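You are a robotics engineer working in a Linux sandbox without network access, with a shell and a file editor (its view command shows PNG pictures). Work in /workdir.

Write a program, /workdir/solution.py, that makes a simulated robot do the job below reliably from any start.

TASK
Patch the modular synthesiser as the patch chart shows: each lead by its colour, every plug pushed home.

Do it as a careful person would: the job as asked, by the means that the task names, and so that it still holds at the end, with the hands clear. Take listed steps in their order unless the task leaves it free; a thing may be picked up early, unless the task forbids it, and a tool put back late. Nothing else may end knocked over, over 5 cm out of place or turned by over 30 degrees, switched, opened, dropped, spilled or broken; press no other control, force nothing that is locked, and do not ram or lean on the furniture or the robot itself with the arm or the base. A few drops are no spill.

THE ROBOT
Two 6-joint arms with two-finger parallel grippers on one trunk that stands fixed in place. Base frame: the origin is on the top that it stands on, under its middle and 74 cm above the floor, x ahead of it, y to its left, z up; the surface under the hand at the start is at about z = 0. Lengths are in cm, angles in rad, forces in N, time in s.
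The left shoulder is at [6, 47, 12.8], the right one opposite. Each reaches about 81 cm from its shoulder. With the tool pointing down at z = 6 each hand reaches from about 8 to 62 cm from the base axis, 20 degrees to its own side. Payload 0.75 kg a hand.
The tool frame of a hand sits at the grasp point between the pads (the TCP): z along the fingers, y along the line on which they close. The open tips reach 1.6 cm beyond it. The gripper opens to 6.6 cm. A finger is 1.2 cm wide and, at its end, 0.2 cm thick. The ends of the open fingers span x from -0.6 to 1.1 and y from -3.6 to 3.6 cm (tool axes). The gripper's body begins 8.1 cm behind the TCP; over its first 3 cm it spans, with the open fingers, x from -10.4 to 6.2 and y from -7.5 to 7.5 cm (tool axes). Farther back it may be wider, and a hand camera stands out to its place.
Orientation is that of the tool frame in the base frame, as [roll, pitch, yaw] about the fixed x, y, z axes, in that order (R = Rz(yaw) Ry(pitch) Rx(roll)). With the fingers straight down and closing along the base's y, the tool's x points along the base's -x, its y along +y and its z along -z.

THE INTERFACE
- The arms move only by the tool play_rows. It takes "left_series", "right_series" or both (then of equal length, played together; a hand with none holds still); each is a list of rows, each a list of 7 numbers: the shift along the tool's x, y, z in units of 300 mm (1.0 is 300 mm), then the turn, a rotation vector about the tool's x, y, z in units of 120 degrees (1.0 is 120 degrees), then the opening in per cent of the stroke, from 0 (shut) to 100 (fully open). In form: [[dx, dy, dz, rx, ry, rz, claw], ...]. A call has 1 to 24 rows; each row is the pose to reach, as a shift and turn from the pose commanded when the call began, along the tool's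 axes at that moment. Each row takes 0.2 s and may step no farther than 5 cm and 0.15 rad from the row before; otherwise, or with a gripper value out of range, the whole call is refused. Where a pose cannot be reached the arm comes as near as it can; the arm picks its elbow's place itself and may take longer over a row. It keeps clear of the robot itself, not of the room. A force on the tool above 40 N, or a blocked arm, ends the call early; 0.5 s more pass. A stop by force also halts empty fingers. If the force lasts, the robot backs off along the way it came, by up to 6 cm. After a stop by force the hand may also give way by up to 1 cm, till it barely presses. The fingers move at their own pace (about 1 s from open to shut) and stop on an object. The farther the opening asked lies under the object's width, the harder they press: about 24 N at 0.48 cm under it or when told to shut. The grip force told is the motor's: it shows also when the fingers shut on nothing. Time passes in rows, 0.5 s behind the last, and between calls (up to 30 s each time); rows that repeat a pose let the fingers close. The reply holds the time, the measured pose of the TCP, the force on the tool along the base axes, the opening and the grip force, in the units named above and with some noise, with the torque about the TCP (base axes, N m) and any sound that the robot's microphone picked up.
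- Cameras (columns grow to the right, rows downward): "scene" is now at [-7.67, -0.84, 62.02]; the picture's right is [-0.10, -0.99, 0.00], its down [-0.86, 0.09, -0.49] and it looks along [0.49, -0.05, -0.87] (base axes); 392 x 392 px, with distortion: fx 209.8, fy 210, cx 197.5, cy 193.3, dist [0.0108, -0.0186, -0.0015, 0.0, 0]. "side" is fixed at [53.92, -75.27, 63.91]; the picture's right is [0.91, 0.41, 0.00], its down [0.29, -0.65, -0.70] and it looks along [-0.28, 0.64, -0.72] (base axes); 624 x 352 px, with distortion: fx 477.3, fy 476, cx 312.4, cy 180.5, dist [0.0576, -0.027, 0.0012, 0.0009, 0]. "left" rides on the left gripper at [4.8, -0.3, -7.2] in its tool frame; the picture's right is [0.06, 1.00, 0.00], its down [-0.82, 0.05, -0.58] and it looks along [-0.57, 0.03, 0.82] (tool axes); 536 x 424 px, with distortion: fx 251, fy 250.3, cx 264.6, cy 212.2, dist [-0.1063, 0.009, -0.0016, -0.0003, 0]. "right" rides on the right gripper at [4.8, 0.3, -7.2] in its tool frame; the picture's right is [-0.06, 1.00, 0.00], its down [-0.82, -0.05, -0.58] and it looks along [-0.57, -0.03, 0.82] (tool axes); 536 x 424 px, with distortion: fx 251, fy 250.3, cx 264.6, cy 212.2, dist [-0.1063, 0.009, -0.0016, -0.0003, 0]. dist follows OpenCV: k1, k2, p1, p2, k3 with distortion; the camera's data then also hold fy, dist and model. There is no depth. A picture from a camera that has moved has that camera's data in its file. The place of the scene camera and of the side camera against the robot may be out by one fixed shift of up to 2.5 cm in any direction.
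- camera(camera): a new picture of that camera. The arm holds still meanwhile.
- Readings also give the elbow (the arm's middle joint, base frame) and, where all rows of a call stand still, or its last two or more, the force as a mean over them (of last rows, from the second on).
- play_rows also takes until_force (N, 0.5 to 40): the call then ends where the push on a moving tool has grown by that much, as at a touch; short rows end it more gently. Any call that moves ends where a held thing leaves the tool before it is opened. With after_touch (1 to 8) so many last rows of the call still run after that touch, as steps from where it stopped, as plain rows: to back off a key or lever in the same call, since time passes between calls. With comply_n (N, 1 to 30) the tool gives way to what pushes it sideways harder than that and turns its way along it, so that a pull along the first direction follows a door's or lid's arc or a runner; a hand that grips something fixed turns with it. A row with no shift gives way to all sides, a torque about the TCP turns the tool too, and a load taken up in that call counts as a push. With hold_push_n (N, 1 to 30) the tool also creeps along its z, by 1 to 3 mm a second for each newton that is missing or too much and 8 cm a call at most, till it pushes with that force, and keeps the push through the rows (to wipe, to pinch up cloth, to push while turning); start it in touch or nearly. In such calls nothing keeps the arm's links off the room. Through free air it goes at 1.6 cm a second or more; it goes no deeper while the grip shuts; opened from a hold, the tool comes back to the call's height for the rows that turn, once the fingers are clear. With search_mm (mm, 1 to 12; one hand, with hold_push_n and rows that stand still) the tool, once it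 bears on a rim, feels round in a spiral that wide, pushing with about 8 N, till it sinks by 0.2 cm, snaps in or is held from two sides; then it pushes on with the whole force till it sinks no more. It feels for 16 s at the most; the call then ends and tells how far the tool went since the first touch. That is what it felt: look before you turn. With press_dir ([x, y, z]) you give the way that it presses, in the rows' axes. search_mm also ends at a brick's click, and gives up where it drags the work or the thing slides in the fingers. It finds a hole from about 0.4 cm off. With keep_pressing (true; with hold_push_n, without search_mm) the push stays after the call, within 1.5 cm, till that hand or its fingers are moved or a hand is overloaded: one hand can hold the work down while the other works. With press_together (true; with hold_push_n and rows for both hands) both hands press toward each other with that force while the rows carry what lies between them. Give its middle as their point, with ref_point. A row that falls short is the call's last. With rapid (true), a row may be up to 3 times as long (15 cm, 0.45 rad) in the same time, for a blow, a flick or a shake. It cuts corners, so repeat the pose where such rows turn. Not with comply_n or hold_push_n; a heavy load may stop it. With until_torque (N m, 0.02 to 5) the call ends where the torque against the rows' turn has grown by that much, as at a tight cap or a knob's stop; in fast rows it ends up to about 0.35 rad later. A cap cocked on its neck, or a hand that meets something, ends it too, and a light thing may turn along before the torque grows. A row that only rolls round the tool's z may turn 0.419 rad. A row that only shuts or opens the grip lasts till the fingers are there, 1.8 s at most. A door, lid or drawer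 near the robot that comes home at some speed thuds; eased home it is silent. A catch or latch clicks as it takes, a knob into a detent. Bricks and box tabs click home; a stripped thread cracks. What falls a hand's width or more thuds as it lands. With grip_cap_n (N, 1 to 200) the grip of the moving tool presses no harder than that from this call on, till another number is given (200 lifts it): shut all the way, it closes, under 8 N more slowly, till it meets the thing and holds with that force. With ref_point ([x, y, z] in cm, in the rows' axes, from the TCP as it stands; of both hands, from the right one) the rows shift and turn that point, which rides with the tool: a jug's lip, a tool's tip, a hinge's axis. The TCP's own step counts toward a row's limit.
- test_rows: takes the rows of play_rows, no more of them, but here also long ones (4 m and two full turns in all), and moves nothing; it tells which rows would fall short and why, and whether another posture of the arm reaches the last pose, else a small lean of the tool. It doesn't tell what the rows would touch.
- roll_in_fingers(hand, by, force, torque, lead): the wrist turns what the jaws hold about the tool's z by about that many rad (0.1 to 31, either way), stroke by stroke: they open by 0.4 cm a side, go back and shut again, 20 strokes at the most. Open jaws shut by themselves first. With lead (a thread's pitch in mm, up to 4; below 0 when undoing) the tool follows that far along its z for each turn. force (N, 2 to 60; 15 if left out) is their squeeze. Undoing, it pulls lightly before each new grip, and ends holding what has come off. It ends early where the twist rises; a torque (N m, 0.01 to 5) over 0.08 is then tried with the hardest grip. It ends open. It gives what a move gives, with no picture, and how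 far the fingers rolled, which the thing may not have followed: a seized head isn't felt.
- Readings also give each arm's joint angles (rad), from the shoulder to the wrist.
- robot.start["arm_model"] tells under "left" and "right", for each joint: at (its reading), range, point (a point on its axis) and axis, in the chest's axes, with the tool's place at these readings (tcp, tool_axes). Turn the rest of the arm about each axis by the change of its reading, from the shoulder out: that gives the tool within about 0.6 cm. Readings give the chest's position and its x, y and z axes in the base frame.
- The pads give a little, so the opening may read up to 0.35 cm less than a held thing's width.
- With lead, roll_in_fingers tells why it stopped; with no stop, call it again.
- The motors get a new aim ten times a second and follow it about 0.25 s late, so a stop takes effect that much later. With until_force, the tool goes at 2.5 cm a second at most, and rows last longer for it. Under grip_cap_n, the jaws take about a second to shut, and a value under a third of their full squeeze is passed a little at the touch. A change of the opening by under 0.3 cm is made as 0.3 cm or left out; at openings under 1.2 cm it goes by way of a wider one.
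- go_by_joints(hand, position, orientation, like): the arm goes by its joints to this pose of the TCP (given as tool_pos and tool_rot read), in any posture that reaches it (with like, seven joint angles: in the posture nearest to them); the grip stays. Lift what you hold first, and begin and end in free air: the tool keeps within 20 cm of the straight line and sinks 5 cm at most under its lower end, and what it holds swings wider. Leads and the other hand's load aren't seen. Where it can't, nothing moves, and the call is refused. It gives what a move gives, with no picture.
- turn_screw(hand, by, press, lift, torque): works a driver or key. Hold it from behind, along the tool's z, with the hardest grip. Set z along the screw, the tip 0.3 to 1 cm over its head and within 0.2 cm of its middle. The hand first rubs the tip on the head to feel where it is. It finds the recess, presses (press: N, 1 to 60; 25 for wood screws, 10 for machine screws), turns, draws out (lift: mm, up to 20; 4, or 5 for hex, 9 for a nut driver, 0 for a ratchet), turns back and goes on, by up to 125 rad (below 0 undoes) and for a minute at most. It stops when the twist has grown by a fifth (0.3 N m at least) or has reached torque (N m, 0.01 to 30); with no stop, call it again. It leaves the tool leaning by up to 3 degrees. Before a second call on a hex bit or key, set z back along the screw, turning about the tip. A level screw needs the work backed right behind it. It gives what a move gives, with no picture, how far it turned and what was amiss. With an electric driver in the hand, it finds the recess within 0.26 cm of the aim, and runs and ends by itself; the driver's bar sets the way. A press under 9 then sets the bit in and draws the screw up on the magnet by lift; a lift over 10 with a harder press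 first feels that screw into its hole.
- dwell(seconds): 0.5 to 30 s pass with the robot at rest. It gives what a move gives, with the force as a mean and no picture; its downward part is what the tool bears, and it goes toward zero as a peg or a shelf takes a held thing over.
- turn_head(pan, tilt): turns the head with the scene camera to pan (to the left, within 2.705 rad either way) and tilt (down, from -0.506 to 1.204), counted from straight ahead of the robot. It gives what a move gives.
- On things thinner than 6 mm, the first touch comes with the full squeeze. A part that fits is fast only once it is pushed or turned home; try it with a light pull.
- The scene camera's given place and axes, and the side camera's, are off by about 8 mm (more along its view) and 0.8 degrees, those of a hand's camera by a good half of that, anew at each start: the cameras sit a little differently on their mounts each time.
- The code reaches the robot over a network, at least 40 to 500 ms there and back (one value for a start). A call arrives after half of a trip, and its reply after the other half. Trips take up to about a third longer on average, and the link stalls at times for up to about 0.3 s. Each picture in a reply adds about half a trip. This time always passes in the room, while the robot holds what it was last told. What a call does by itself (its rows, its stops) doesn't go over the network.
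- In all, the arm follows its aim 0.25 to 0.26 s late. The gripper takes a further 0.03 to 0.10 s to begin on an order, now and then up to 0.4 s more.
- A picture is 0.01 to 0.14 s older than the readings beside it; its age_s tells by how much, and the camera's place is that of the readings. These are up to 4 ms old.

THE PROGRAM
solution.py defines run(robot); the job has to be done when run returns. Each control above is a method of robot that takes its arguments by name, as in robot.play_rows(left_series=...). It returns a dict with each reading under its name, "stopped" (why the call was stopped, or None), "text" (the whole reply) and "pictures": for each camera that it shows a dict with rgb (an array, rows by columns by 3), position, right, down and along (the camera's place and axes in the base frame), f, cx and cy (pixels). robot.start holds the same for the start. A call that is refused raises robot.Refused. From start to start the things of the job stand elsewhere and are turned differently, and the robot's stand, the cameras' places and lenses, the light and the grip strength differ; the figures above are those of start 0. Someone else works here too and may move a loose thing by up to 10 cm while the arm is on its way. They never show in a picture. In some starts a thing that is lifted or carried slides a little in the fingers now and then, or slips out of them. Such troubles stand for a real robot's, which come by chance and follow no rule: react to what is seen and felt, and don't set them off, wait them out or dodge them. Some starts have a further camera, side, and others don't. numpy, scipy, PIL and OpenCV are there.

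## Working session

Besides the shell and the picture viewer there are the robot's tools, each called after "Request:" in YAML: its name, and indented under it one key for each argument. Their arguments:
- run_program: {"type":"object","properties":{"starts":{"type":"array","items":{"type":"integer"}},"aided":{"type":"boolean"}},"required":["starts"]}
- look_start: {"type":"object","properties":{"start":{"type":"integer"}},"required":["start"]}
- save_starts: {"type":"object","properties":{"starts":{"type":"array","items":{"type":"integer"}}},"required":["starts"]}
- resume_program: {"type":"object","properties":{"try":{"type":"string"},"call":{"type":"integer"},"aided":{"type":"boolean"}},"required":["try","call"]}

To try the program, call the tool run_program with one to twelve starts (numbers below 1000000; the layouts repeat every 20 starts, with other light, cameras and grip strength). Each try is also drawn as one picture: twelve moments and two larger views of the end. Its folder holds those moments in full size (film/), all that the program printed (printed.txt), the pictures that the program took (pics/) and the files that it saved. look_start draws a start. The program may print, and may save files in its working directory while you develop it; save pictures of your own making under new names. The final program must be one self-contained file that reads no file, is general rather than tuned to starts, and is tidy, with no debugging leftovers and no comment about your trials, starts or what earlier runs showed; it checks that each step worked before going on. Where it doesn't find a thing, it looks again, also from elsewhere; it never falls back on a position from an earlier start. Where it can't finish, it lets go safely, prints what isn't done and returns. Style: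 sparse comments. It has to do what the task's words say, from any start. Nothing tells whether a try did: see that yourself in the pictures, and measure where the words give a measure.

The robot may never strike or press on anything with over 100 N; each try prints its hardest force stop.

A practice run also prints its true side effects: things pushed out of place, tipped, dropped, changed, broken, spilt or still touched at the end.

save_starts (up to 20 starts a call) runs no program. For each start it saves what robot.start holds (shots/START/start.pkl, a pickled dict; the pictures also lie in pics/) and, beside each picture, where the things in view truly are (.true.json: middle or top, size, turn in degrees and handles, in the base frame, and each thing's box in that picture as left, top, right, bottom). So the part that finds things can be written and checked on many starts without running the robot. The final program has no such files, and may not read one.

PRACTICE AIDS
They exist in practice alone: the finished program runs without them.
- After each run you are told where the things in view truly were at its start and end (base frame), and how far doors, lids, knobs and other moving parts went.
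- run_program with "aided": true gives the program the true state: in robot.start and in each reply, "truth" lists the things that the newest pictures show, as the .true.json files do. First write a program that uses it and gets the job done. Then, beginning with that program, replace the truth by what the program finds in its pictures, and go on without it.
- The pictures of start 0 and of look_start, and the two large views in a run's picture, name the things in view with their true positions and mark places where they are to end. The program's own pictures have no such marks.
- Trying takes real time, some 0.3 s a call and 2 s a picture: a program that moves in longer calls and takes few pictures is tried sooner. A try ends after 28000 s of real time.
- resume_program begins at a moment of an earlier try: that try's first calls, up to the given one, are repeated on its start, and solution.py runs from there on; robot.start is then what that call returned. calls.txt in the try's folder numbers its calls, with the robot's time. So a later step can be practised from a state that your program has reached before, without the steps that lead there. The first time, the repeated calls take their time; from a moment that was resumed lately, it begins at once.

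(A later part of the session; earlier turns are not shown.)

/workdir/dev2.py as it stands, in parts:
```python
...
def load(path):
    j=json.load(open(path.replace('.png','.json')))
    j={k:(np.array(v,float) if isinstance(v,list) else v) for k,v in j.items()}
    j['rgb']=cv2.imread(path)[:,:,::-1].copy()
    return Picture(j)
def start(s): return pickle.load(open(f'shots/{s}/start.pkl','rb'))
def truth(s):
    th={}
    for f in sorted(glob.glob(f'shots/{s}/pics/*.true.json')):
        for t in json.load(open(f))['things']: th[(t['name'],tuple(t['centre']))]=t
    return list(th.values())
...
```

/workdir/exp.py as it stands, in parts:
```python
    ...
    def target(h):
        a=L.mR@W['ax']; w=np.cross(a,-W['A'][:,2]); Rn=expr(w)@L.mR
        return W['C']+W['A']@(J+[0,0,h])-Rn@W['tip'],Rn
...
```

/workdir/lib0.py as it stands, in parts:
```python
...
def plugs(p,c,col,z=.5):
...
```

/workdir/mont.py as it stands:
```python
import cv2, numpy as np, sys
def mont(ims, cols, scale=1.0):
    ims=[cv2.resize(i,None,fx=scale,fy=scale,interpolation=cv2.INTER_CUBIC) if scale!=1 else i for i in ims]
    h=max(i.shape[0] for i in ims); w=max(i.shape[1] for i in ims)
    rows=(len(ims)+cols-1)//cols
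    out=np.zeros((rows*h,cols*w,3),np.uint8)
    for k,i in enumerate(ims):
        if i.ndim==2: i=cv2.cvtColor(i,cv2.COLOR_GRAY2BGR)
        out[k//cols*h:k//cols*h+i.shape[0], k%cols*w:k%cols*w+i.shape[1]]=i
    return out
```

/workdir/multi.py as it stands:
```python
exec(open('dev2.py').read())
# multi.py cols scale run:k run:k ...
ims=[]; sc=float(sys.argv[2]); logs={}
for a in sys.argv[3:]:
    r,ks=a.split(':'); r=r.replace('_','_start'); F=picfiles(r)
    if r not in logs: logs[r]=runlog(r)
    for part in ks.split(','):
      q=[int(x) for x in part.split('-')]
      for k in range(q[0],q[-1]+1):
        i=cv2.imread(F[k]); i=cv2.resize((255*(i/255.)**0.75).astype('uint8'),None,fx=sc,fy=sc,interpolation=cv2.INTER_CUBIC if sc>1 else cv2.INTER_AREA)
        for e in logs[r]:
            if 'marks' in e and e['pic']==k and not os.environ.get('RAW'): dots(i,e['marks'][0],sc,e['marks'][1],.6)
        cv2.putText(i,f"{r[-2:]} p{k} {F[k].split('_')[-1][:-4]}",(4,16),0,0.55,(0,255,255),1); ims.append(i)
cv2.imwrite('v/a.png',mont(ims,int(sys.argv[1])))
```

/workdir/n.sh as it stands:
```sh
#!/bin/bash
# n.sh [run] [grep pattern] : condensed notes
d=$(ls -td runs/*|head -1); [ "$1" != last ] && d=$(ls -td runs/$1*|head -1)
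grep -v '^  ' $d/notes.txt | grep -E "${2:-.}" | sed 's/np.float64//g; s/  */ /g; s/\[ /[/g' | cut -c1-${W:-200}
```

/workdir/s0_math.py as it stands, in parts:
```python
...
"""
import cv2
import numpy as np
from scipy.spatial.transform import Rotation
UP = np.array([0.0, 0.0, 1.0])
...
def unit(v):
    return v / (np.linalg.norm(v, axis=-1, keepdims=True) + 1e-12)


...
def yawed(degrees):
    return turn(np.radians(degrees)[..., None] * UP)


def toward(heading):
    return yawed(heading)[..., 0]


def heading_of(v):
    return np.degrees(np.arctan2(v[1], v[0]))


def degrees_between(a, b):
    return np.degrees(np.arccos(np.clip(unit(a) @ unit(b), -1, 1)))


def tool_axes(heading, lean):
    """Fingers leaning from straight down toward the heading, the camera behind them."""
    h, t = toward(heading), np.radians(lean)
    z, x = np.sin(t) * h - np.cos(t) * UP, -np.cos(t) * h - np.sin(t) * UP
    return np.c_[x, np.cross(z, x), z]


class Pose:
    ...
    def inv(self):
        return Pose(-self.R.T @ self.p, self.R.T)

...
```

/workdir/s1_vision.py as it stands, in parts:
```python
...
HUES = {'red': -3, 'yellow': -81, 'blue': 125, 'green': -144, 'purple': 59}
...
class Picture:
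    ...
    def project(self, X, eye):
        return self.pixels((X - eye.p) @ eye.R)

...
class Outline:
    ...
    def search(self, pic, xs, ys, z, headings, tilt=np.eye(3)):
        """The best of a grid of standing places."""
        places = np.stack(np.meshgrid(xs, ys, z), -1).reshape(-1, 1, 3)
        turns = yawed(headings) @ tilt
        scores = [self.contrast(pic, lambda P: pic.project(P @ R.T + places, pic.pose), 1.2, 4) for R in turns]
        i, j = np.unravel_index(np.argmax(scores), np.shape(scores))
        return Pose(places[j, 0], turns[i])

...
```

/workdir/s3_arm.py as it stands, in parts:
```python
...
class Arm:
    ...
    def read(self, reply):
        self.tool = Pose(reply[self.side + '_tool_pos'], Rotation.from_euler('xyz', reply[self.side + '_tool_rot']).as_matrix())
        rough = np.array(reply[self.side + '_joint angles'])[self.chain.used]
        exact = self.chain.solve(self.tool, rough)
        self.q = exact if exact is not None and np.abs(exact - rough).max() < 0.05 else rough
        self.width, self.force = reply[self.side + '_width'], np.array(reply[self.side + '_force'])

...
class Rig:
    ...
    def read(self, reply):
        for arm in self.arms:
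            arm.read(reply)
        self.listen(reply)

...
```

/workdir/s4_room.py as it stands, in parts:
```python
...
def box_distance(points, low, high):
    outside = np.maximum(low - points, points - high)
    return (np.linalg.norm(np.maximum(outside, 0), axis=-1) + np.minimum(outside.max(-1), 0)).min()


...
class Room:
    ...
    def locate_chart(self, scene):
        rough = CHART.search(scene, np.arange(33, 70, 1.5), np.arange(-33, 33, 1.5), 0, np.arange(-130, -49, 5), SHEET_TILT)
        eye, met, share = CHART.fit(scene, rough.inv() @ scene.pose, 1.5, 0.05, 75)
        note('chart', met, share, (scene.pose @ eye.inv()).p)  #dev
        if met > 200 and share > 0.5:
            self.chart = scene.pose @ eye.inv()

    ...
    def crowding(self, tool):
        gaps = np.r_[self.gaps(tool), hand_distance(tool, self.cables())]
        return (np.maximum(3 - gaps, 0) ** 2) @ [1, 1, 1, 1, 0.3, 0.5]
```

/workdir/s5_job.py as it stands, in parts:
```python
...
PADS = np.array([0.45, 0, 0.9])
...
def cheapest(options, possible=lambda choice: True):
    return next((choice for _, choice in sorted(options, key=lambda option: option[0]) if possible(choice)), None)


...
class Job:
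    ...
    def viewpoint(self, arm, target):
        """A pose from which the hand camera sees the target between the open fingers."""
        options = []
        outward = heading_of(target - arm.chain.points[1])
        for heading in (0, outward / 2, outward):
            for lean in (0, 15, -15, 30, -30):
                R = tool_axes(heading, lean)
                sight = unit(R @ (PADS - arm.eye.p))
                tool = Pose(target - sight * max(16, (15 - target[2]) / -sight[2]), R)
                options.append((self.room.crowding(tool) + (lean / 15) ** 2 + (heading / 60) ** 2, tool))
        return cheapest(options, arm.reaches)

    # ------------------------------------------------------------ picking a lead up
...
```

View /workdir/v/a.png

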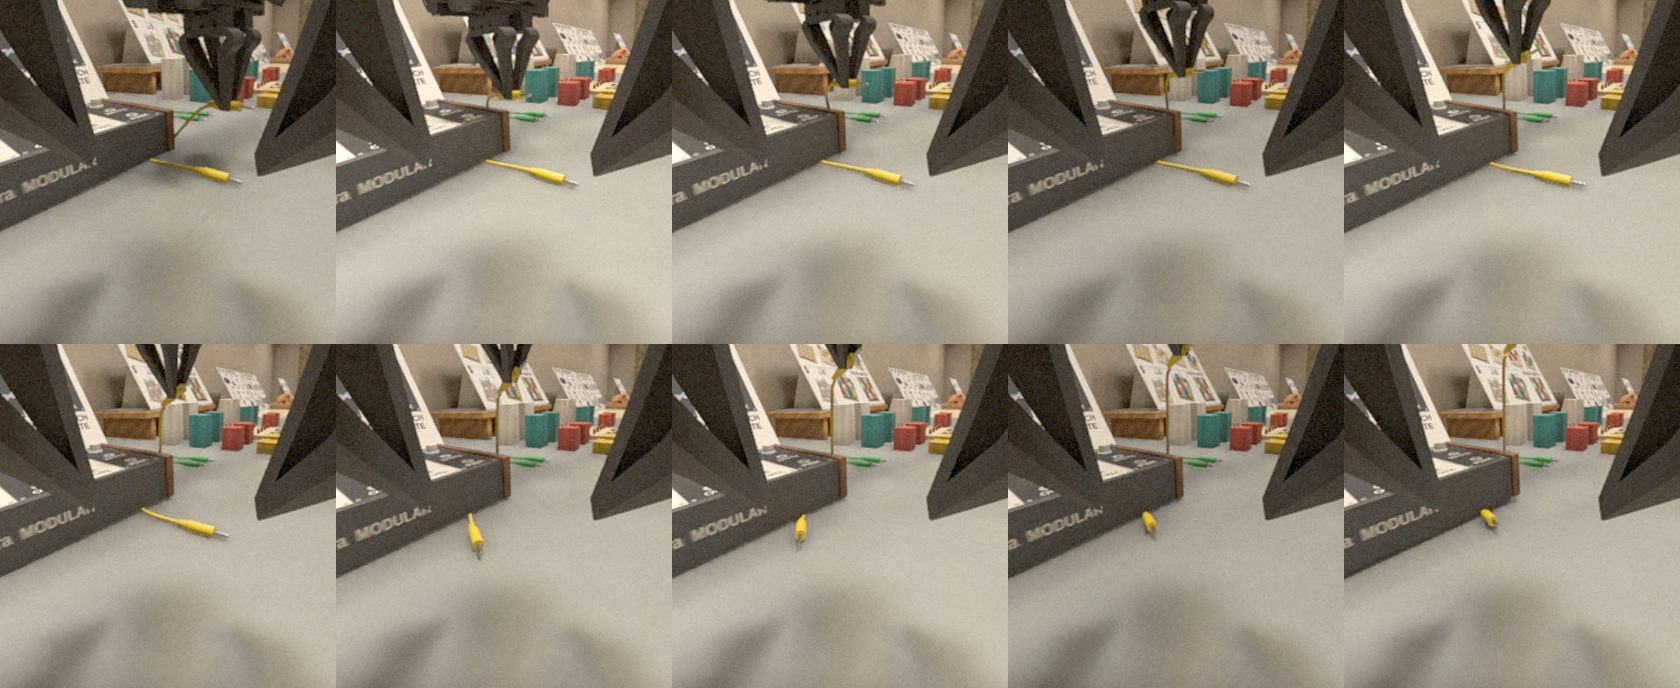

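```bash
cd /workdir && cat > t22.py <<'E'
exec(open('dev2.py').read())
import json
for s in range(20):
    T={}
    for f in sorted(glob.glob(f'shots/{s}/pics/*.true.json')):
        d=json.load(open(f)); d=d if isinstance(d,list) else d.get('things',d)
        for t in d: T[(t['name'],tuple(t['centre']))]=t
    T=list(T.values())
    sy=[t for t in T if 'synthes' in t['name']][0]; S=Pose(sy['centre'],yawed(sy['yaw']))
    out=[]
    for c in HUES:
        lead=[t for t in T if t['name']==c+' synth lead']
        if not lead: continue
        gs=[]
        for p in [t for t in T if t['name']==c+' plug']:
            m=np.array(p['centre']); d=toward(p['yaw']+90); d*=np.sign(d@(np.array(lead[0]['centre'])-m))
            run=S.inv()@(m+np.outer(np.arange(0,12),d))
            g=[box_distance(r[:2],np.array([-16.5,-7.2]),np.array([16.5,7.2])) for r in run]
            gs.append(round(float(min(g)),1))
        if min(gs)<4.5: out.append((c,gs))
    print(s,out)
E
python3 t22.py
```

```text
0 [('yellow', [2.6, 4.2])]
1 [('yellow', [0.9, -0.1])]
2 [('red', [7.6, 3.9])]
3 [('yellow', [3.1, 2.9])]
4 [('red', [-2.0, -0.4]), ('yellow', [3.1, 6.2])]
5 [('red', [5.6, 2.5]), ('yellow', [2.1, 3.9])]
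6 []
7 [('red', [5.4, 3.2]), ('yellow', [-2.4, 1.0])]
8 [('yellow', [1.7, 5.0])]
9 [('red', [5.2, 1.7]), ('yellow', [3.6, 7.2])]
10 [('red', [3.4, -0.1]), ('yellow', [0.1, 3.3])]
11 [('red', [7.5, 4.1]), ('yellow', [1.0, 2.9])]
12 [('red', [5.5, 2.0]), ('yellow', [-1.1, -0.1])]
13 [('yellow', [-2.9, -0.2])]
14 [('red', [5.1, 1.7]), ('yellow', [3.5, 7.1])]
15 [('red', [-1.1, -1.5])]
16 [('red', [4.8, 3.7]), ('yellow', [-3.3, -0.4])]
17 [('red', [-0.2, 0.9]), ('yellow', [0.9, 4.5])]
18 []
19 [('yellow', [3.0, 6.2]), ('green', [4.2, 9.1])]
```

```bash
cd /workdir && mkdir -p old/v25 && cp s[0-9]_*.py old/v25/ && cat dev2.py && python3 multi.py 4 0.8 025_48:40,41,44,47 && W=220 ./n.sh 025_start50 'proud|SETBACK|snap|CHECK' | head -70
```

```text
import json,pickle,glob,time,sys,os
from mont import mont
for _f in sorted(glob.glob('s[0-9]_*.py')): exec(compile(open(_f).read(),_f,'exec'))
np.set_printoptions(precision=3,suppress=True,linewidth=200)
def load(path):
    j=json.load(open(path.replace('.png','.json')))
    j={k:(np.array(v,float) if isinstance(v,list) else v) for k,v in j.items()}
    j['rgb']=cv2.imread(path)[:,:,::-1].copy()
    return Picture(j)
def start(s): return pickle.load(open(f'shots/{s}/start.pkl','rb'))
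def truth(s):
    th={}
    for f in sorted(glob.glob(f'shots/{s}/pics/*.true.json')):
        for t in json.load(open(f))['things']: th[(t['name'],tuple(t['centre']))]=t
    return list(th.values())
def toolpose(o,n): return Pose(o[n+'_tool_pos'],Rotation.from_euler('xyz',o[n+'_tool_rot']).as_matrix())
def canvas(pic,sc=1.5,gamma=.75):
    im=cv2.resize(pic.data['rgb'][:,:,::-1],None,fx=sc,fy=sc,interpolation=cv2.INTER_CUBIC); return (255*(im/255.)**gamma).astype('uint8')
def dots(im,px,sc,c=(0,255,0),r=1):
    for x in np.reshape(px,(-1,2)): cv2.circle(im,tuple(int(v) for v in np.clip(((x+.5)*sc-.5)*8,-9e4,9e4).round()),int(r*8),c,-1,cv2.LINE_AA,3)
def rundir(r): return sorted(glob.glob('runs/*'),key=os.path.getmtime)[-1] if r=='last' else sorted(glob.glob(f'runs/{r}*'))[0]
def picfiles(r): return [None]+[f for f in sorted(glob.glob(rundir(r)+'/pics/*.png'),key=lambda f:int(f.split('/')[-1].split('_')[0])) if '/000_' not in f]
def runlog(r): return pickle.load(open(rundir(r)+'/log.pkl','rb'))
def runpic(r,k):
    pic=load(picfiles(r)[k])
    for e in runlog(r):
        if e.get('pic')==k and 'look' in e: pic.pose,pic.tool,pic.truth=Pose(*e['eye']),Pose(*e['tool']),e['truth']
    return pic
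[18 p9] CHECKPOINT red t 37.4
[38 p17] CHECKPOINT red t 72.9
[42 p17] CHECKPOINT red t 83.7
[55 p23] CHECKPOINT red t 102.7
[59 p23] CHECKPOINT over (0, 0) t 113.4
[78 p27] TEXT ['heard: snap']
[82 p28] proud red (0, 0) -0.05 [0.98]
[82 p28] CHECKPOINT red t 144.5
[86 p28] CHECKPOINT over (1, 0) t 158.7
[109 p34] TEXT ['heard: snap']
[113 p35] proud red (1, 0) 0.0 [0.95]
[113 p35] CHECKPOINT red t 192.3
[125 p39] CHECKPOINT yellow t 220.7
[143 p47] CHECKPOINT yellow t 253.9
[147 p47] CHECKPOINT yellow t 264.9
[166 p55] CHECKPOINT yellow t 292.5
[170 p55] CHECKPOINT over (2, 0) t 303.1
[209 p65] TEXT ['heard: snap']
[213 p66] proud yellow (2, 0) -0.06 [0.82]
[213 p66] CHECKPOINT yellow t 363.5
[215 p66] CHECKPOINT over (0, 1) t 371.9
[231 p70] TEXT ['heard: snap']
[235 p71] proud yellow (0, 1) 0.08 [0.73]
[235 p71] CHECKPOINT yellow t 399.9
[246 p75] CHECKPOINT blue t 424.4
[263 p82] CHECKPOINT blue t 453.6
[267 p82] CHECKPOINT blue t 464.6
[282 p89] CHECKPOINT blue t 485.3
[286 p89] CHECKPOINT over (3, 0) t 495.7
[308 p95] TEXT ['heard: snap']
[312 p96] proud blue (3, 0) -0.01 [0.9]
[312 p96] CHECKPOINT blue t 528.2
[314 p96] CHECKPOINT over (1, 1) t 535.2
[332 p100] TEXT ['heard: snap']
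[336 p101] proud blue (1, 1) 0.04 [0.94]
[336 p101] CHECKPOINT blue t 565.5
[347 p105] CHECKPOINT green t 589.5
[365 p113] CHECKPOINT green t 619.4
[369 p113] CHECKPOINT green t 630.4
[382 p119] CHECKPOINT green t 649.0
[386 p119] CHECKPOINT over (4, 0) t 659.4
[410 p125] TEXT ['heard: snap']
[414 p126] proud green (4, 0) -0.06 [0.84]
[414 p126] CHECKPOINT green t 696.7
[417 p126] CHECKPOINT over (3, 1) t 705.9
[440 p132] TEXT ['heard: snap']
[444 p133] proud green (3, 1) 0.03 [0.82]
[444 p133] CHECKPOINT green t 742.7
[455 p137] CHECKPOINT purple t 768.0
[474 p145] CHECKPOINT purple t 802.0
[478 p145] CHECKPOINT purple t 813.1
[493 p152] CHECKPOINT purple t 834.0
[497 p152] CHECKPOINT over (2, 1) t 844.5
[527 p158] TEXT ['heard: snap']
[531 p159] proud purple (2, 1) 0.01 [0.88]
[531 p159] CHECKPOINT purple t 894.4
[533 p159] CHECKPOINT over (4, 1) t 902.3
[555 p165] TEXT ['heard: snap']
[559 p166] proud purple (4, 1) -0.01 [0.92]
[559 p166] CHECKPOINT purple t 936.5
[562 p167] proud red (0, 0) 0.06 [1.]
[562 p167] proud red (1, 0) -0.0 [0.11]
[562 p167] proud yellow (2, 0) -0.01 [0.99]
[562 p167] proud yellow (0, 1) 0.21 [0.92]
[562 p167] proud blue (3, 0) 0.08 [0.82]
[562 p167] proud blue (1, 1) 0.11 [0.83]
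[562 p167] proud green (4, 0) -0.03 [0.88]
[562 p167] proud green (3, 1) 0.12 [0.9]
[562 p167] proud purple (2, 1) 0.03 [0.97]
[562 p167] proud purple (4, 1) 0.02 [0.88]
```

View /workdir/v/a.png

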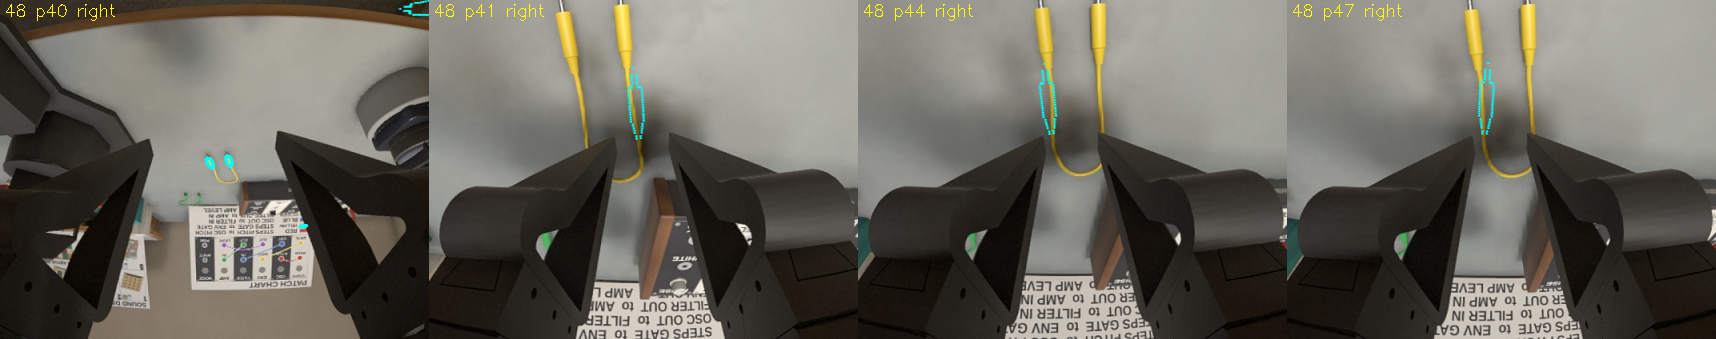

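```bash
cd /workdir && cat > t23.py <<'E'
exec(open('dev2.py').read())
# history of seated plugs' true heights
for d in sorted(sum([glob.glob(f'runs/{r}*') for r in sys.argv[1:]],[])):
    hist={}
    for e in pickle.load(open(d+'/log.pkl','rb')):
        if 'truth' in e:
            for t in e['truth']:
                if 'plug' in t['name'] and 6.0<=t['centre'][2]<6.8 and t['tilt']<6:
                    key=next((k for k in hist if k[0]==t['name'] and np.hypot(k[1]-t['centre'][0],k[2]-t['centre'][1])<2.5),(t['name'],*t['centre'][:2]))
                    h=hist.setdefault(key,[])
                    v=(t['centre'][2],t['tilt'])
                    if not h or h[-1][1:]!=v: h.append((e['pic'],*v))
    for k,h in hist.items():
        if any(x[1]>6.1 or x[2]>1 for x in h): print(d[-12:],k,h)
E
python3 t23.py 025 024 023 | cut -c1-260
```

```text
/024_start44 ('purple plug', 27.6, -10.7) [(152, 6.6, 4), (154, 6.6, 1), (159, 6.1, 1)]
/025_start46 ('yellow plug', 32.9, -0.9) [(69, 6.5, 4), (71, 6.6, 0), (77, 6.1, 0), (107, 6.1, 1), (111, 6.1, 0)]
/025_start50 ('yellow plug', 26.0, 15.8) [(71, 6.3, 1), (90, 6.3, 0), (97, 6.3, 1), (101, 6.3, 0)]
/025_start52 ('green plug', 27.8, -10.0) [(118, 6.2, 0)]
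/025_start55 ('yellow plug', 34.3, -2.0) [(68, 6.5, 4), (70, 6.6, 0), (72, 6.7, 0), (76, 6.1, 1), (83, 6.1, 0), (108, 6.1, 1), (133, 6.1, 0)]
/025_start61 ('yellow plug', 32.4, -0.4) [(66, 6.6, 4), (68, 6.7, 1), (74, 6.1, 0)]
```

```bash
cd /workdir && W=130 ./n.sh 025_start50 '^\[(21[6-9]|22[0-9]|23[0-5]) p' | grep -v panel; echo; W=130 ./n.sh 025_start52 'p11[5-8]\]' | grep -v panel | tail -20; echo;  W=130 ./n.sh 025_start55 'p6[5-9]\]' | grep -v panel | tail -32
```

```text
[217 p68] plug [(0.8092228400772754), (0.54)] in hand [2.55 0.01 1.65] [0.86 -0. 0.51] face [-14.83 -6.81 3.57] axis [-0.11 -0.15]
[220 p68] lowered [-0.03 -0.01 0.05]
[222 p70] plug [(0.839708905995055), (0.4)] in hand [2.55 0.01 1.7 ] [0.86 0. 0.51] face [-12.67 -4.05 1.95] axis [-0.01 0. ] [([2
[222 p70] HOVER [0.02 0.05 0.55] 0.56 angle 59.39
[223 p70] push [0.03 0.04 0.23] [-0.9 -0.7 2.8] 0.82
[224 p70] push [-0.01 -0.01 -0.07] [0. -1.3 2.5] 0.82
[225 p70] push [-0.06 0.01 -0.36] [-0.3 3.4 4.1] 0.82
[226 p70] push [-0.02 -0.08 -0.58] [-1.9 3.7 8. ] 0.82
[227 p70] push [0.05 -0.08 -0.92] [-3. 3.3 8.1] 0.82
[228 p70] push [0.11 -0.12 -0.95] [-3.4 1.8 12.8] 0.82
[229 p70] stir [0.18 -0.13 -1.01] [-1.6 -0.5 10.3] 0.82
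[230 p70] push [0.17 -0.11 -1.01] [1.5 -1.7 12.6] 0.82
[231 p70] TEXT ['heard: snap']
[231 p70] stir [0.01 -0.01 -1.4 ] [2.2 -2. 6.4] 0.82
[235 p71] proud yellow (0, 1) 0.08 [0.73]
[235 p71] CHECKPOINT yellow t 399.9

[359 p115] plug [(0.7113757911697363), (0.578683827707792)] in hand [2.03 -0.03 1.79] [0.82 -0.01 0.57] face [7.84 -0.19 1.93] axi
[359 p115] HOVER [0.25 -0.31 0.53] 1.81 angle 55.33
[362 p115] lowered [0.02 0.01 -0.02]
[364 p117] plug [(0.8060968350416717), (0.524771031430791)] in hand [2.01 -0.03 1.82] [0.82 -0.01 0.57] face [7.58 0.18 1.96] axis
[364 p117] HOVER [-0.04 0.09 0.56] 0.5 angle 54.91
[365 p117] push [-0.01 -0.03 0.18] [-1.5 0.8 2.2] 0.85
[366 p117] push [0. 0.01 -0.1 ] [-0.6 1.3 2.8] 0.85
[367 p117] push [-0.01 0.03 -0.26] [-2.6 0.4 5.6] 0.85
[368 p117] push [0.13 0.07 -0.27] [-2.3 -1.6 10. ] 0.85
[369 p117] stir [0.24 -0.08 -0.79] [2.2 0.8 1.6] 0.85
[370 p117] push [0.12 -0.11 -0.94] [1.1 -4.9 6.2] 0.85
[371 p117] push [0.1 -0. -1.06] [-1.6 -3.6 10.6] 0.85
[372 p117] push [0.12 -0.01 -1.13] [0.6 -2.5 11.5] 0.85
[373 p117] TEXT ['heard: snap']
[373 p117] stir [0.1 -0.02 -1.46] [2.8 -1.6 7.2] 0.85
[377 p118] proud green (4, 0) 0.08 [0.84]
[377 p118] CHECKPOINT green t 637.2
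[377 p118] watch [6.7 4.2 12.76] 48.29 35.0
[380 p118] CHECKPOINT over (3, 1) t 648.2

[193 p67] HOVER [-0.11 0.07 0.6 ] 0.6 angle 55.4
[194 p67] push [-0.01 -0.07 0.3 ] [-1.5 -2.1 1.3] 0.8
[195 p67] push [0.02 0. 0.08] [-1. 0.8 2.7] 0.8
[196 p67] push [0.05 0.02 -0.21] [0.2 1. 3.5] 0.8
[197 p67] push [0. 0.05 -0.41] [0.4 3.2 3.4] 0.8
[198 p67] push [-0.04 -0.01 -0.64] [-0.9 -3.8 5. ] 0.8
[199 p67] push [-0.04 0.06 -0.91] [-1.2 1. 6.1] 0.78
[200 p67] push [-0.03 0.06 -1.09] [-2.6 -3.6 9.7] 0.78
[201 p67] push [0.02 0.09 -1.1 ] [-1.8 -2.9 11.5] 0.78
[202 p67] push [0.05 0.08 -1.12] [-1.3 -3. 14.2] 0.78
[203 p67] stir [0.18 0.08 -1.44] [2.5 1.7 9.3] 0.65
[204 p67] push [0.18 0.07 -1.44] [4.1 5.6 12.6] 0.65
[205 p67] stir [0.16 0.08 -1.45] [4.7 3.2 10.6] 0.65
[206 p67] push [0.17 0.05 -1.45] [6.7 8.3 14. ] 0.65
[207 p67] stir [0.16 0.03 -1.45] [6.3 5.6 13.7] 0.65
[208 p67] push [0.17 0.03 -1.46] [7.3 10.6 17. ] 0.65
[209 p67] stir [0.14 0. -1.44] [6.9 7.4 16.4] 0.65
[210 p67] push [0.15 -0.01 -1.45] [10.6 12.2 15.9] 0.65
[211 p67] stir [0.15 -0.01 -1.45] [9. 9.1 18.7] 0.65
[212 p67] push [0.16 -0.03 -1.46] [11.5 9.5 20.4] 0.65
[213 p67] stir [0.15 -0.03 -1.47] [9.9 7.9 21.6] 0.65
[214 p67] push [0.15 -0.03 -1.48] [9.5 11.7 25.3] 0.65
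[215 p67] stir [0.15 -0.03 -1.5 ] [12.7 7.9 22.4] 0.65
[216 p67] push [0.16 -0.03 -1.51] [13.1 9.7 23.8] 0.65
[217 p67] stir [0.15 -0.03 -1.52] [12.3 11.3 26.2] 0.65
[218 p67] push [0.15 -0.04 -1.53] [14.6 15.5 27.6] 0.65
[219 p67] TEXT ['stops so far: 1, the hardest at 40 N', 'stopped in row 7 (right hand): the force on the tool passed its limit at 
[220 p67] TEXT ['stops so far: 1, the hardest at 40 N']
[222 p69] plug [(0.7016605934813481), (0.6)] in hand [2.26 0.12 1.22] [0.8 0.07 0.59] face [-2.5 0.01 0.37] axis [-0.02 0.03] [([3
[222 p69] NO SNAP [0.02 -0.06 -1.03]
[223 p69] TEXT ['stops so far: 1, the hardest at 40 N']
[224 p69] TEXT ['stops so far: 1, the hardest at 40 N']
```

```bash
cd /workdir && W=110 ./n.sh 025_start46 'p6[6-9]\]' | grep -E 'push|stir|HOVER|snap|SNAP' | tail -28; echo; W=110 ./n.sh 025_start61 'p6[3-6]\]' | grep -E 'push|stir|HOVER|snap|SNAP' | tail -28; cat ins.py
```

```text
[204 p68] HOVER [0.1 -0.11 0.51] 2.38 angle 54.27
[205 p68] push [-0.02 -0.14 0.22] [0. -3.7 2.5] 0.84
[206 p68] push [0.02 -0.12 0.12] [-1.8 -2.2 1. ] 0.84
[207 p68] push [-0. 0.08 -0.09] [-2.1 0.4 5.2] 0.84
[208 p68] push [-0.02 0.09 -0.1 ] [-2.8 0. 7.1] 0.84
[209 p68] push [-0.03 0.08 -0.1 ] [-2. -0.4 10.5] 0.84
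[210 p68] stir [-0.09 0. -0.72] [1. -0.4 3.4] 0.84
[211 p68] push [-0.06 -0.01 -0.85] [-2.4 -8. 6.4] 0.84
[212 p68] push [-0.07 0.01 -0.87] [-4.2 -3.6 12.3] 0.84
[213 p68] push [-0.05 0.03 -0.9 ] [-5.2 -4.3 17.2] 0.84
[214 p68] stir [-0.02 0.04 -0.94] [-5. -11.5 14.6] 0.84
[215 p68] push [0.01 0.06 -0.94] [-5.4 -10.1 17.3] 0.84
[216 p68] stir [0.02 0.05 -0.94] [-4.9 -10.5 17.4] 0.84
[217 p68] push [0.02 0.05 -0.95] [-6.5 -8.8 23.8] 0.84
[218 p68] stir [0.02 0.02 -0.96] [-5.3 -11.2 21.5] 0.84
[219 p68] push [0.03 0.03 -0.97] [-4.8 -9.8 24.8] 0.84
[220 p68] stir [0.02 0.04 -0.98] [-6. -8. 24.3] 0.84
[221 p68] push [0.02 0.04 -0.98] [-4.7 -4.8 27.3] 0.84
[222 p68] stir [0.04 0.02 -1.05] [-3.9 -8.6 26.1] 0.84
[223 p68] push [0.04 0.03 -1.06] [-3.5 -3.4 28.8] 0.84

[182 p63] HOVER [-0.64 -0.4 0.59] 3.31 angle 63.23
[187 p65] HOVER [0.11 -0.01 0.46] 3.78 angle 66.98
[188 p65] push [0.09 -0.04 0.3 ] [0.9 1.3 2.7] 0.83
[189 p65] push [0.09 -0.05 0.04] [0.4 1. 3.6] 0.83
[190 p65] push [0.08 -0.08 -0.07] [-0.7 -2.2 4.4] 0.83
[191 p65] push [-0.08 -0.03 -0.35] [0.1 -0.7 4.3] 0.83
[192 p65] push [-0.05 -0.04 -0.73] [-2.7 -3.9 5.7] 0.83
[193 p65] push [-0.06 0.01 -0.85] [-5.3 -8.4 11.7] 0.83
[194 p65] push [-0.02 -0. -0.86] [-6.6 -7.2 13.2] 0.83
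[195 p65] stir [0.08 0.01 -0.91] [-5.2 -10.8 13.8] 0.83
[196 p65] push [0.09 0.05 -0.91] [-5.3 -10.2 16.9] 0.83
[197 p65] stir [0.11 0.03 -0.91] [-4.6 -12. 17.2] 0.83
[198 p65] push [0.1 0.03 -0.92] [-5.2 -12.6 20.6] 0.83
[199 p65] stir [0.09 0.02 -0.92] [-3.5 -11.8 19. ] 0.83
[200 p65] push [0.09 0.02 -0.93] [-2.2 -10.1 20.9] 0.83
[201 p65] stir [0.1 0.02 -0.93] [-3.9 -9.3 23.9] 0.83
[202 p65] push [0.09 0.02 -0.94] [-4.6 -12.6 25.9] 0.83
[203 p65] stir [0.09 0.02 -0.96] [-2.2 -8.6 23.4] 0.83
[204 p65] push [0.09 0.01 -1.09] [-0.9 -7.2 26.7] 0.83
[205 p65] push [0.09 0.01 -1.1 ] [-2.2 -9.1 30.5] 0.83
import re,glob,sys,numpy as np
np.set_printoptions(precision=2,suppress=True)
num=lambda s:np.array([float(x) for x in re.findall(r'-?\d+\.?\d*',s)])
for d in sorted(sum([glob.glob(f'runs/{r}*') for r in sys.argv[1:]],[])):
    cur=None;rows=[];side='';jack='';hov=None;nh=0
    def flush():
        global rows,nh
        if not rows: return
        first=next((r for r in rows if r[1][2]<0.06),rows[-1])
        rim=sum(r[0]=='stir' and p[1][2]>-0.4 for p,r in zip(rows,rows[1:])); deep=sum(r[0]=='stir' for r in rows)-rim
        print(d[5:],jack,side[0],'hov',nh,hov[:3] if hov is not None else None,'ang',round(hov[4]) if hov is not None else '','touch',first[1][:2],'rim',rim,'deep',deep,'maxF',max(r[2][2] for r in rows),'w',rows[0][3],rows[-1][3],'end',rows[-1][1][2],res); rows=[];nh=0
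    res=''
    for l in open(d+'/notes.txt'):
        b=l.split('] ',1)[-1].replace('np.float64','')
        if b.startswith(('push','stir')):
            v=num(b); rows.append((b[:4],v[:3],v[3:6],v[6]))
        elif 'heard: snap' in b: res='SNAP'
        elif b.startswith(('panel','proud','CHECK')):
            if rows: flush(); res=''
            if b.startswith('CHECKPOINT over'): jack=b[16:22]; side=''; hov=None
            elif b.startswith('panel') and not side: side=b.split()[1]
        elif b.startswith('HOVER'): hov=num(b); nh+=1
```

```bash
cd /workdir && python3 - <<'E'
import re,glob,numpy as np
rel=[];ins=[]
for d in sorted(glob.glob('runs/025*')):
    L=[l for l in open(d+'/notes.txt') if '] proud' in l or 'CHECKPOINT' in l]
    blocks=[];cur=[]
    for l in L:
        if 'CHECKPOINT' in l: blocks.append((l.split('CHECKPOINT')[1].split()[0],cur)); cur=[]
        else: cur.append(l)
    for name,b in blocks:
        seq={}
        for l in b:
            m=re.search(r'proud (\w+) (\(\d, \d\)) (\S+) \[(.*)\]',l); seq.setdefault(m[2],[]).append((float(m[3]),max(map(float,m[4].split()))))
        if name=='inspected': print(d[-2:],' '.join('/'.join(f'{p:.2f}' if s>.3 else 'x' for p,s in v) for k,v in seq.items()))
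        else: rel+=[v[0][0] for v in seq.values() if v[0][1]>.3]
print(np.sort(rel))
E
python3 ins.py 025 | awk '{print $1,$2,$3,$4,$(NF-11),$(NF-10),$(NF-9),$(NF-8),$(NF-7),$(NF-6),$(NF-5),$(NF-4),$(NF-3),$(NF-2),$(NF-1),$NF}' | awk '{for(i=1;i<=NF;i++) if($i=="maxF") printf "%s%s%s:%d ", $2,$3,$4,$(i+1); if (p!=$1) {printf "\n"}; p=$1}'
```

```text
46 0.01 0.00 -0.08 0.02 0.05 0.09 -0.06 0.10 0.01 -0.02
47 -0.01 x/0.07 -0.06 -0.00 0.04 0.09 -0.06 0.08 0.01 0.00
48 0.05 x/0.07 0.07 0.10 -0.06 0.10 0.02 -0.00
49 -0.03 -0.00 -0.06 0.00 0.05 0.07 -0.07 0.08 -0.01 -0.01
50 0.06 x/0.13 -0.01 0.21/0.16 0.08 0.11 -0.03 0.12 0.03 0.02
51 0.03 x/0.10 -0.01 0.02 0.07 0.08 -0.01 0.08 0.05 0.03
52 0.05 x/0.06 -0.02 0.00 0.06 0.09 0.03 0.11 0.02 0.02
53 0.01 x/0.11 -0.05 0.01 0.05 0.06 -0.04 0.08 -0.01 -0.02
54 -0.02 x/0.07 -0.06 0.01 0.03 0.04 -0.04 0.04 0.01 -0.02
55 0.02 x/0.07 -0.04 -0.00 0.08 0.08 -0.03 0.07 0.00 0.00
56 0.01 -0.01 -0.03 -0.00 0.06 0.07 -0.05 0.06 -0.00 -0.01
61 -0.03 0.00 -0.07 -0.02 0.01 0.04 -0.07 0.04 -0.01 -0.02
[-0.06 -0.06 -0.05 -0.05 -0.05 -0.05 -0.05 -0.04 -0.04 -0.04 -0.04 -0.04
 -0.04 -0.04 -0.04 -0.04 -0.03 -0.03 -0.03 -0.03 -0.03 -0.03 -0.02 -0.02
 -0.02 -0.02 -0.02 -0.02 -0.02 -0.01 -0.01 -0.01 -0.01 -0.01 -0.01 -0.01
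 -0.01 -0.01 -0.01 -0.01 -0.01 -0.01 -0.01 -0.01 -0.01 -0.01 -0.01 -0.
 -0.   -0.   -0.   -0.   -0.   -0.   -0.   -0.   -0.   -0.   -0.   -0.
 -0.   -0.   -0.   -0.   -0.   -0.   -0.   -0.   -0.    0.01  0.01  0.01
  0.01  0.01  0.01  0.01  0.01  0.01  0.01  0.01  0.01  0.01  0.01  0.01
  0.01  0.01  0.01  0.01  0.02  0.02  0.02  0.02  0.02  0.02  0.02  0.02
  0.02  0.02  0.02  0.02  0.02  0.02  0.03  0.03  0.03  0.03  0.04  0.04
  0.04  0.04  0.04  0.05  0.05  0.08  0.08  0.41  0.43  0.51  0.51  0.54
  0.54]
(0,0)l:15 
(0,0)l:10 (1,0)r:14 (1,0)r:20 (2,0)r:28 (2,0)r:20 (0,1)l:16 (3,0)r:19 (1,1)l:25 (4,0)r:14 (4,0)r:12 (3,1)l:14 (3,1)l:12 (3,1)l:17 (2,1)l:13 (4,1)r:13 (0,0)l:14 
(1,0)r:12 (2,0)r:16 (0,1)l:12 (3,0)r:14 (1,1)l:11 (4,0)r:19 (3,1)l:12 (2,1)l:14 (4,1)r:10 (0,0)l:13 
(1,0)r:14 (3,0)r:11 (1,1)l:14 (4,0)r:20 (3,1)l:15 (2,1)l:12 (4,1)r:15 (0,0)l:14 
(1,0)r:14 (2,0)r:16 (0,1)l:14 (3,0)r:15 (1,1)l:13 (4,0)r:17 (3,1)l:12 (2,1)l:11 (4,1)r:16 (0,0)l:15 
(1,0)r:14 (2,0)r:14 (2,0)r:14 (0,1)l:12 (3,0)r:12 (1,1)l:12 (4,0)r:17 (3,1)l:14 (2,1)l:22 (4,1)r:13 (0,0)l:19 
(1,0)r:15 (1,0)r:17 (2,0)r:15 (0,1)l:25 (3,0)r:21 (1,1)l:17 (4,0)r:17 (3,1)l:13 (2,1)l:12 (4,1)r:14 (0,0)l:12 
(1,0)r:13 (2,0)r:15 (0,1)l:13 (3,0)r:13 (1,1)l:14 (4,0)r:11 (3,1)l:13 (2,1)l:14 (4,1)r:16 (0,0)l:10 
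(1,0)r:14 (2,0)r:13 (2,0)r:14 (0,1)l:10 (3,0)r:23 (1,1)l:17 (4,0)r:16 (4,0)r:25 (3,1)l:13 (2,1)l:11 (4,1)r:22 (0,0)l:14 
(1,0)r:12 (2,0)r:13 (0,1)l:20 (3,0)r:15 (1,1)l:16 (4,0)r:13 (3,1)l:16 (2,1)l:15 (4,1)r:12 (0,0)l:12 
(1,0)r:16 (1,0)r:14 (2,0)r:27 (2,0)r:15 (0,1)l:16 (3,0)r:14 (1,1)l:14 (4,0)r:14 (3,1)l:14 (2,1)l:15 (2,1)l:14 (4,1)r:17 (0,0)l:12 
(1,0)r:12 (2,0)r:15 (0,1)l:12 (3,0)r:12 (1,1)l:14 (4,0)r:21 (3,1)l:13 (2,1)l:16 (4,1)r:13 (0,0)l:16 
(1,0)r:22 (2,0)r:30 (2,0)r:23 (0,1)l:22 (3,0)r:26 (1,1)l:13 (4,0)r:16 (3,1)l:16 (2,1)l:16 (4,1)r:14 
```

```bash
cd /workdir && python3 - <<'E'
import re
s=open('s5_job.py').read()
def rep(a,b):
    global s
    assert s.count(a)==1,(s.count(a),a)
    s=s.replace(a,b)
rep('''        """A pose from which the hand camera sees the target between the open fingers."""
        options = []
        outward = heading_of(target - arm.chain.points[1])
        for heading in (0, outward / 2, outward):
            for lean in (0, 15, -15, 30, -30):
                R = tool_axes(heading, lean)
                sight = unit(R @ (PADS - arm.eye.p))
                tool = Pose(target - sight * max(16, (15 - target[2]) / -sight[2]), R)
                options.append((self.room.crowding(tool) + (lean / 15) ** 2 + (heading / 60) ** 2, tool))
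        return cheapest(options, arm.reaches)
''','''        """A pose from which the hand camera looks steeply down on the target, between or just past the open fingers."""
        options = []
        outward = heading_of(target - arm.chain.points[1])
        for heading, lean, past in product((0, outward / 2, outward, -outward / 2), (0, 15, -15, 30, -30), (0, 2)):
            R = tool_axes(heading, lean)
            sight = unit(R @ (PADS + [past, 0, 0] - arm.eye.p))
            tool = Pose(target - sight * max(16, (15 - target[2]) / -sight[2]) - R @ [past, 0, 0], R)
            cost = (degrees_between(sight, -UP) / 30) ** 4 + (lean / 25) ** 2 + (heading / 60) ** 2 + past / 2
            options.append((self.room.crowding(tool) + cost, tool))
        return cheapest(options, arm.reaches)
''')
open('s5_job.py','w').write(s)
s=open('s0_math.py').read()
rep('import cv2\n','from itertools import product\n\nimport cv2\n')
open('s0_math.py','w').write(s)
E
cat > t24.py <<'E'
exec(open('dev2.py').read())
class R_: pass
def mkjob(s):
    r=R_(); r.start=start(s); job=Job(r); T=truth(s)
    sy=[t for t in T if 'synthes' in t['name']][0]; job.room.synth=Pose([*sy['centre'][:2],5],yawed(sy['yaw']))
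    sc=Picture(r.start['pictures']['scene']); job.room.locate_chart(sc)
    return job,T
note=lambda *a:None
if __name__=='__main__':
  ORDER={'red':[(0,0),(1,0)],'yellow':[(0,1),(2,0)],'blue':[(1,1),(3,0)],'green':[(3,1),(4,0)],'purple':[(2,1),(4,1)]}
  for s in range(20):
    job,T=mkjob(s); out=[]
    if job.room.chart is None: print(s,'no chart'); continue
    for c in HUES:
        P=[t['centre'] for t in T if t['name']==c+' plug']
        if P:
            tg=np.mean(P,0); arm=job.rig.left if tg[1]>0 else job.rig.right
            tool=job.viewpoint(arm,tg); eye=tool@arm.eye
            px=Picture(start(s)['pictures'][arm.side]).project(tg,eye)
            out.append(f"{c[0]} {degrees_between(tg-eye.p,-UP):.0f}d h{heading_of(-tool.R[:,0]):.0f} row{px[1]:.0f} cr{job.room.crowding(tool):.1f}")
        for j in ORDER[c]: job.room.plugs[j]=c
    print(s,' | '.join(out))
E
python3 t24.py
```

```text
0 r 15d h-0 row189 cr0.0 | y 2d h-0 row191 cr0.0 | b 15d h-0 row189 cr0.0 | g 15d h-0 row191 cr0.0 | p 15d h-0 row189 cr0.0
1 no chart
2 r 15d h-0 row187 cr0.0 | y 15d h-0 row188 cr0.0 | b 15d h-0 row187 cr0.0 | g 15d h-0 row188 cr0.0 | p 15d h-0 row187 cr0.0
3 r 15d h-0 row189 cr0.0 | y 15d h-0 row190 cr0.0 | b 15d h-0 row189 cr0.0 | g 4d h-0 row135 cr0.0 | p 15d h-0 row189 cr0.0
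4 r 15d h-0 row191 cr0.0 | y 14d h-0 row187 cr0.0 | b 15d h-0 row191 cr0.0 | g 14d h-0 row187 cr0.0 | p 15d h-0 row191 cr0.0
5 r 15d h-0 row189 cr0.0 | y 15d h-0 row191 cr0.0 | b 15d h-0 row189 cr0.0 | g 3d h-0 row136 cr0.0 | p 15d h-0 row189 cr0.0
6 r 15d h-0 row187 cr0.0 | y 4d h-0 row134 cr0.0 | b 15d h-0 row187 cr0.0 | g 15d h-0 row190 cr0.0 | p 29d h0 row187 cr0.0
7 r 15d h-0 row191 cr0.0 | y 15d h-0 row188 cr0.0 | b 3d h-0 row136 cr0.0 | g 15d h-0 row188 cr0.0 | p 15d h-0 row191 cr0.0
8 r 15d h-0 row189 cr0.0 | y 2d h-0 row130 cr0.0 | b 15d h-0 row189 cr0.0 | g 14d h-0 row186 cr0.0 | p 15d h-0 row189 cr0.0
9 r 15d h-0 row190 cr0.0 | y 14d h-0 row187 cr0.0 | b 2d h-0 row190 cr0.0 | g 14d h-0 row187 cr0.0 | p 15d h-0 row190 cr0.0
10 r 15d h-0 row190 cr0.0 | y 15d h-0 row188 cr0.0 | b 15d h-0 row190 cr0.0 | g 15d h-0 row188 cr0.0 | p 15d h15 row190 cr0.0
11 r 3d h-0 row135 cr0.0 | y 15d h-0 row188 cr0.0 | b 15d h-0 row190 cr0.0 | g 3d h-0 row132 cr0.0 | p 15d h-0 row190 cr0.0
12 r 15d h-0 row189 cr0.0 | y 30d h-38 row189 cr0.0 | b 15d h-0 row189 cr0.0 | g 3d h-0 row133 cr0.0 | p 15d h-0 row189 cr0.0
13 r 15d h-0 row188 cr0.0 | y 15d h-0 row188 cr0.0 | b 15d h-0 row188 cr0.0 | g 15d h-0 row188 cr0.0 | p 15d h-0 row188 cr0.0
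14 r 15d h-0 row189 cr0.0 | y 15d h-0 row191 cr0.0 | b 15d h-0 row189 cr0.0 | g 3d h-0 row136 cr0.0 | p 15d h-0 row189 cr0.0
15 r 15d h-0 row188 cr0.0 | y 15d h-0 row189 cr0.0 | b 15d h-0 row188 cr0.0 | g 4d h-0 row133 cr0.0 | p 15d h-0 row188 cr0.0
16 r 15d h-0 row188 cr0.0 | y 15d h-0 row192 cr0.0 | b 15d h-0 row188 cr0.0 | g 4d h-0 row137 cr0.0 | p 15d h-0 row188 cr0.0
17 r 15d h-0 row187 cr0.0 | y 15d h-0 row190 cr0.0 | b 15d h-0 row187 cr0.0 | g 2d h-0 row190 cr0.0 | p 15d h-0 row187 cr0.0
18 r 3d h-0 row135 cr0.0 | y 15d h-0 row190 cr0.0 | b 15d h-0 row190 cr0.0 | g 15d h-0 row190 cr0.0 | p 15d h-0 row190 cr0.0
19 r 15d h-0 row189 cr0.0 | y 14d h-0 row186 cr0.0 | b 15d h-0 row189 cr0.0 | g 14d h-0 row186 cr0.0 | p 15d h-0 row189 cr0.0
```

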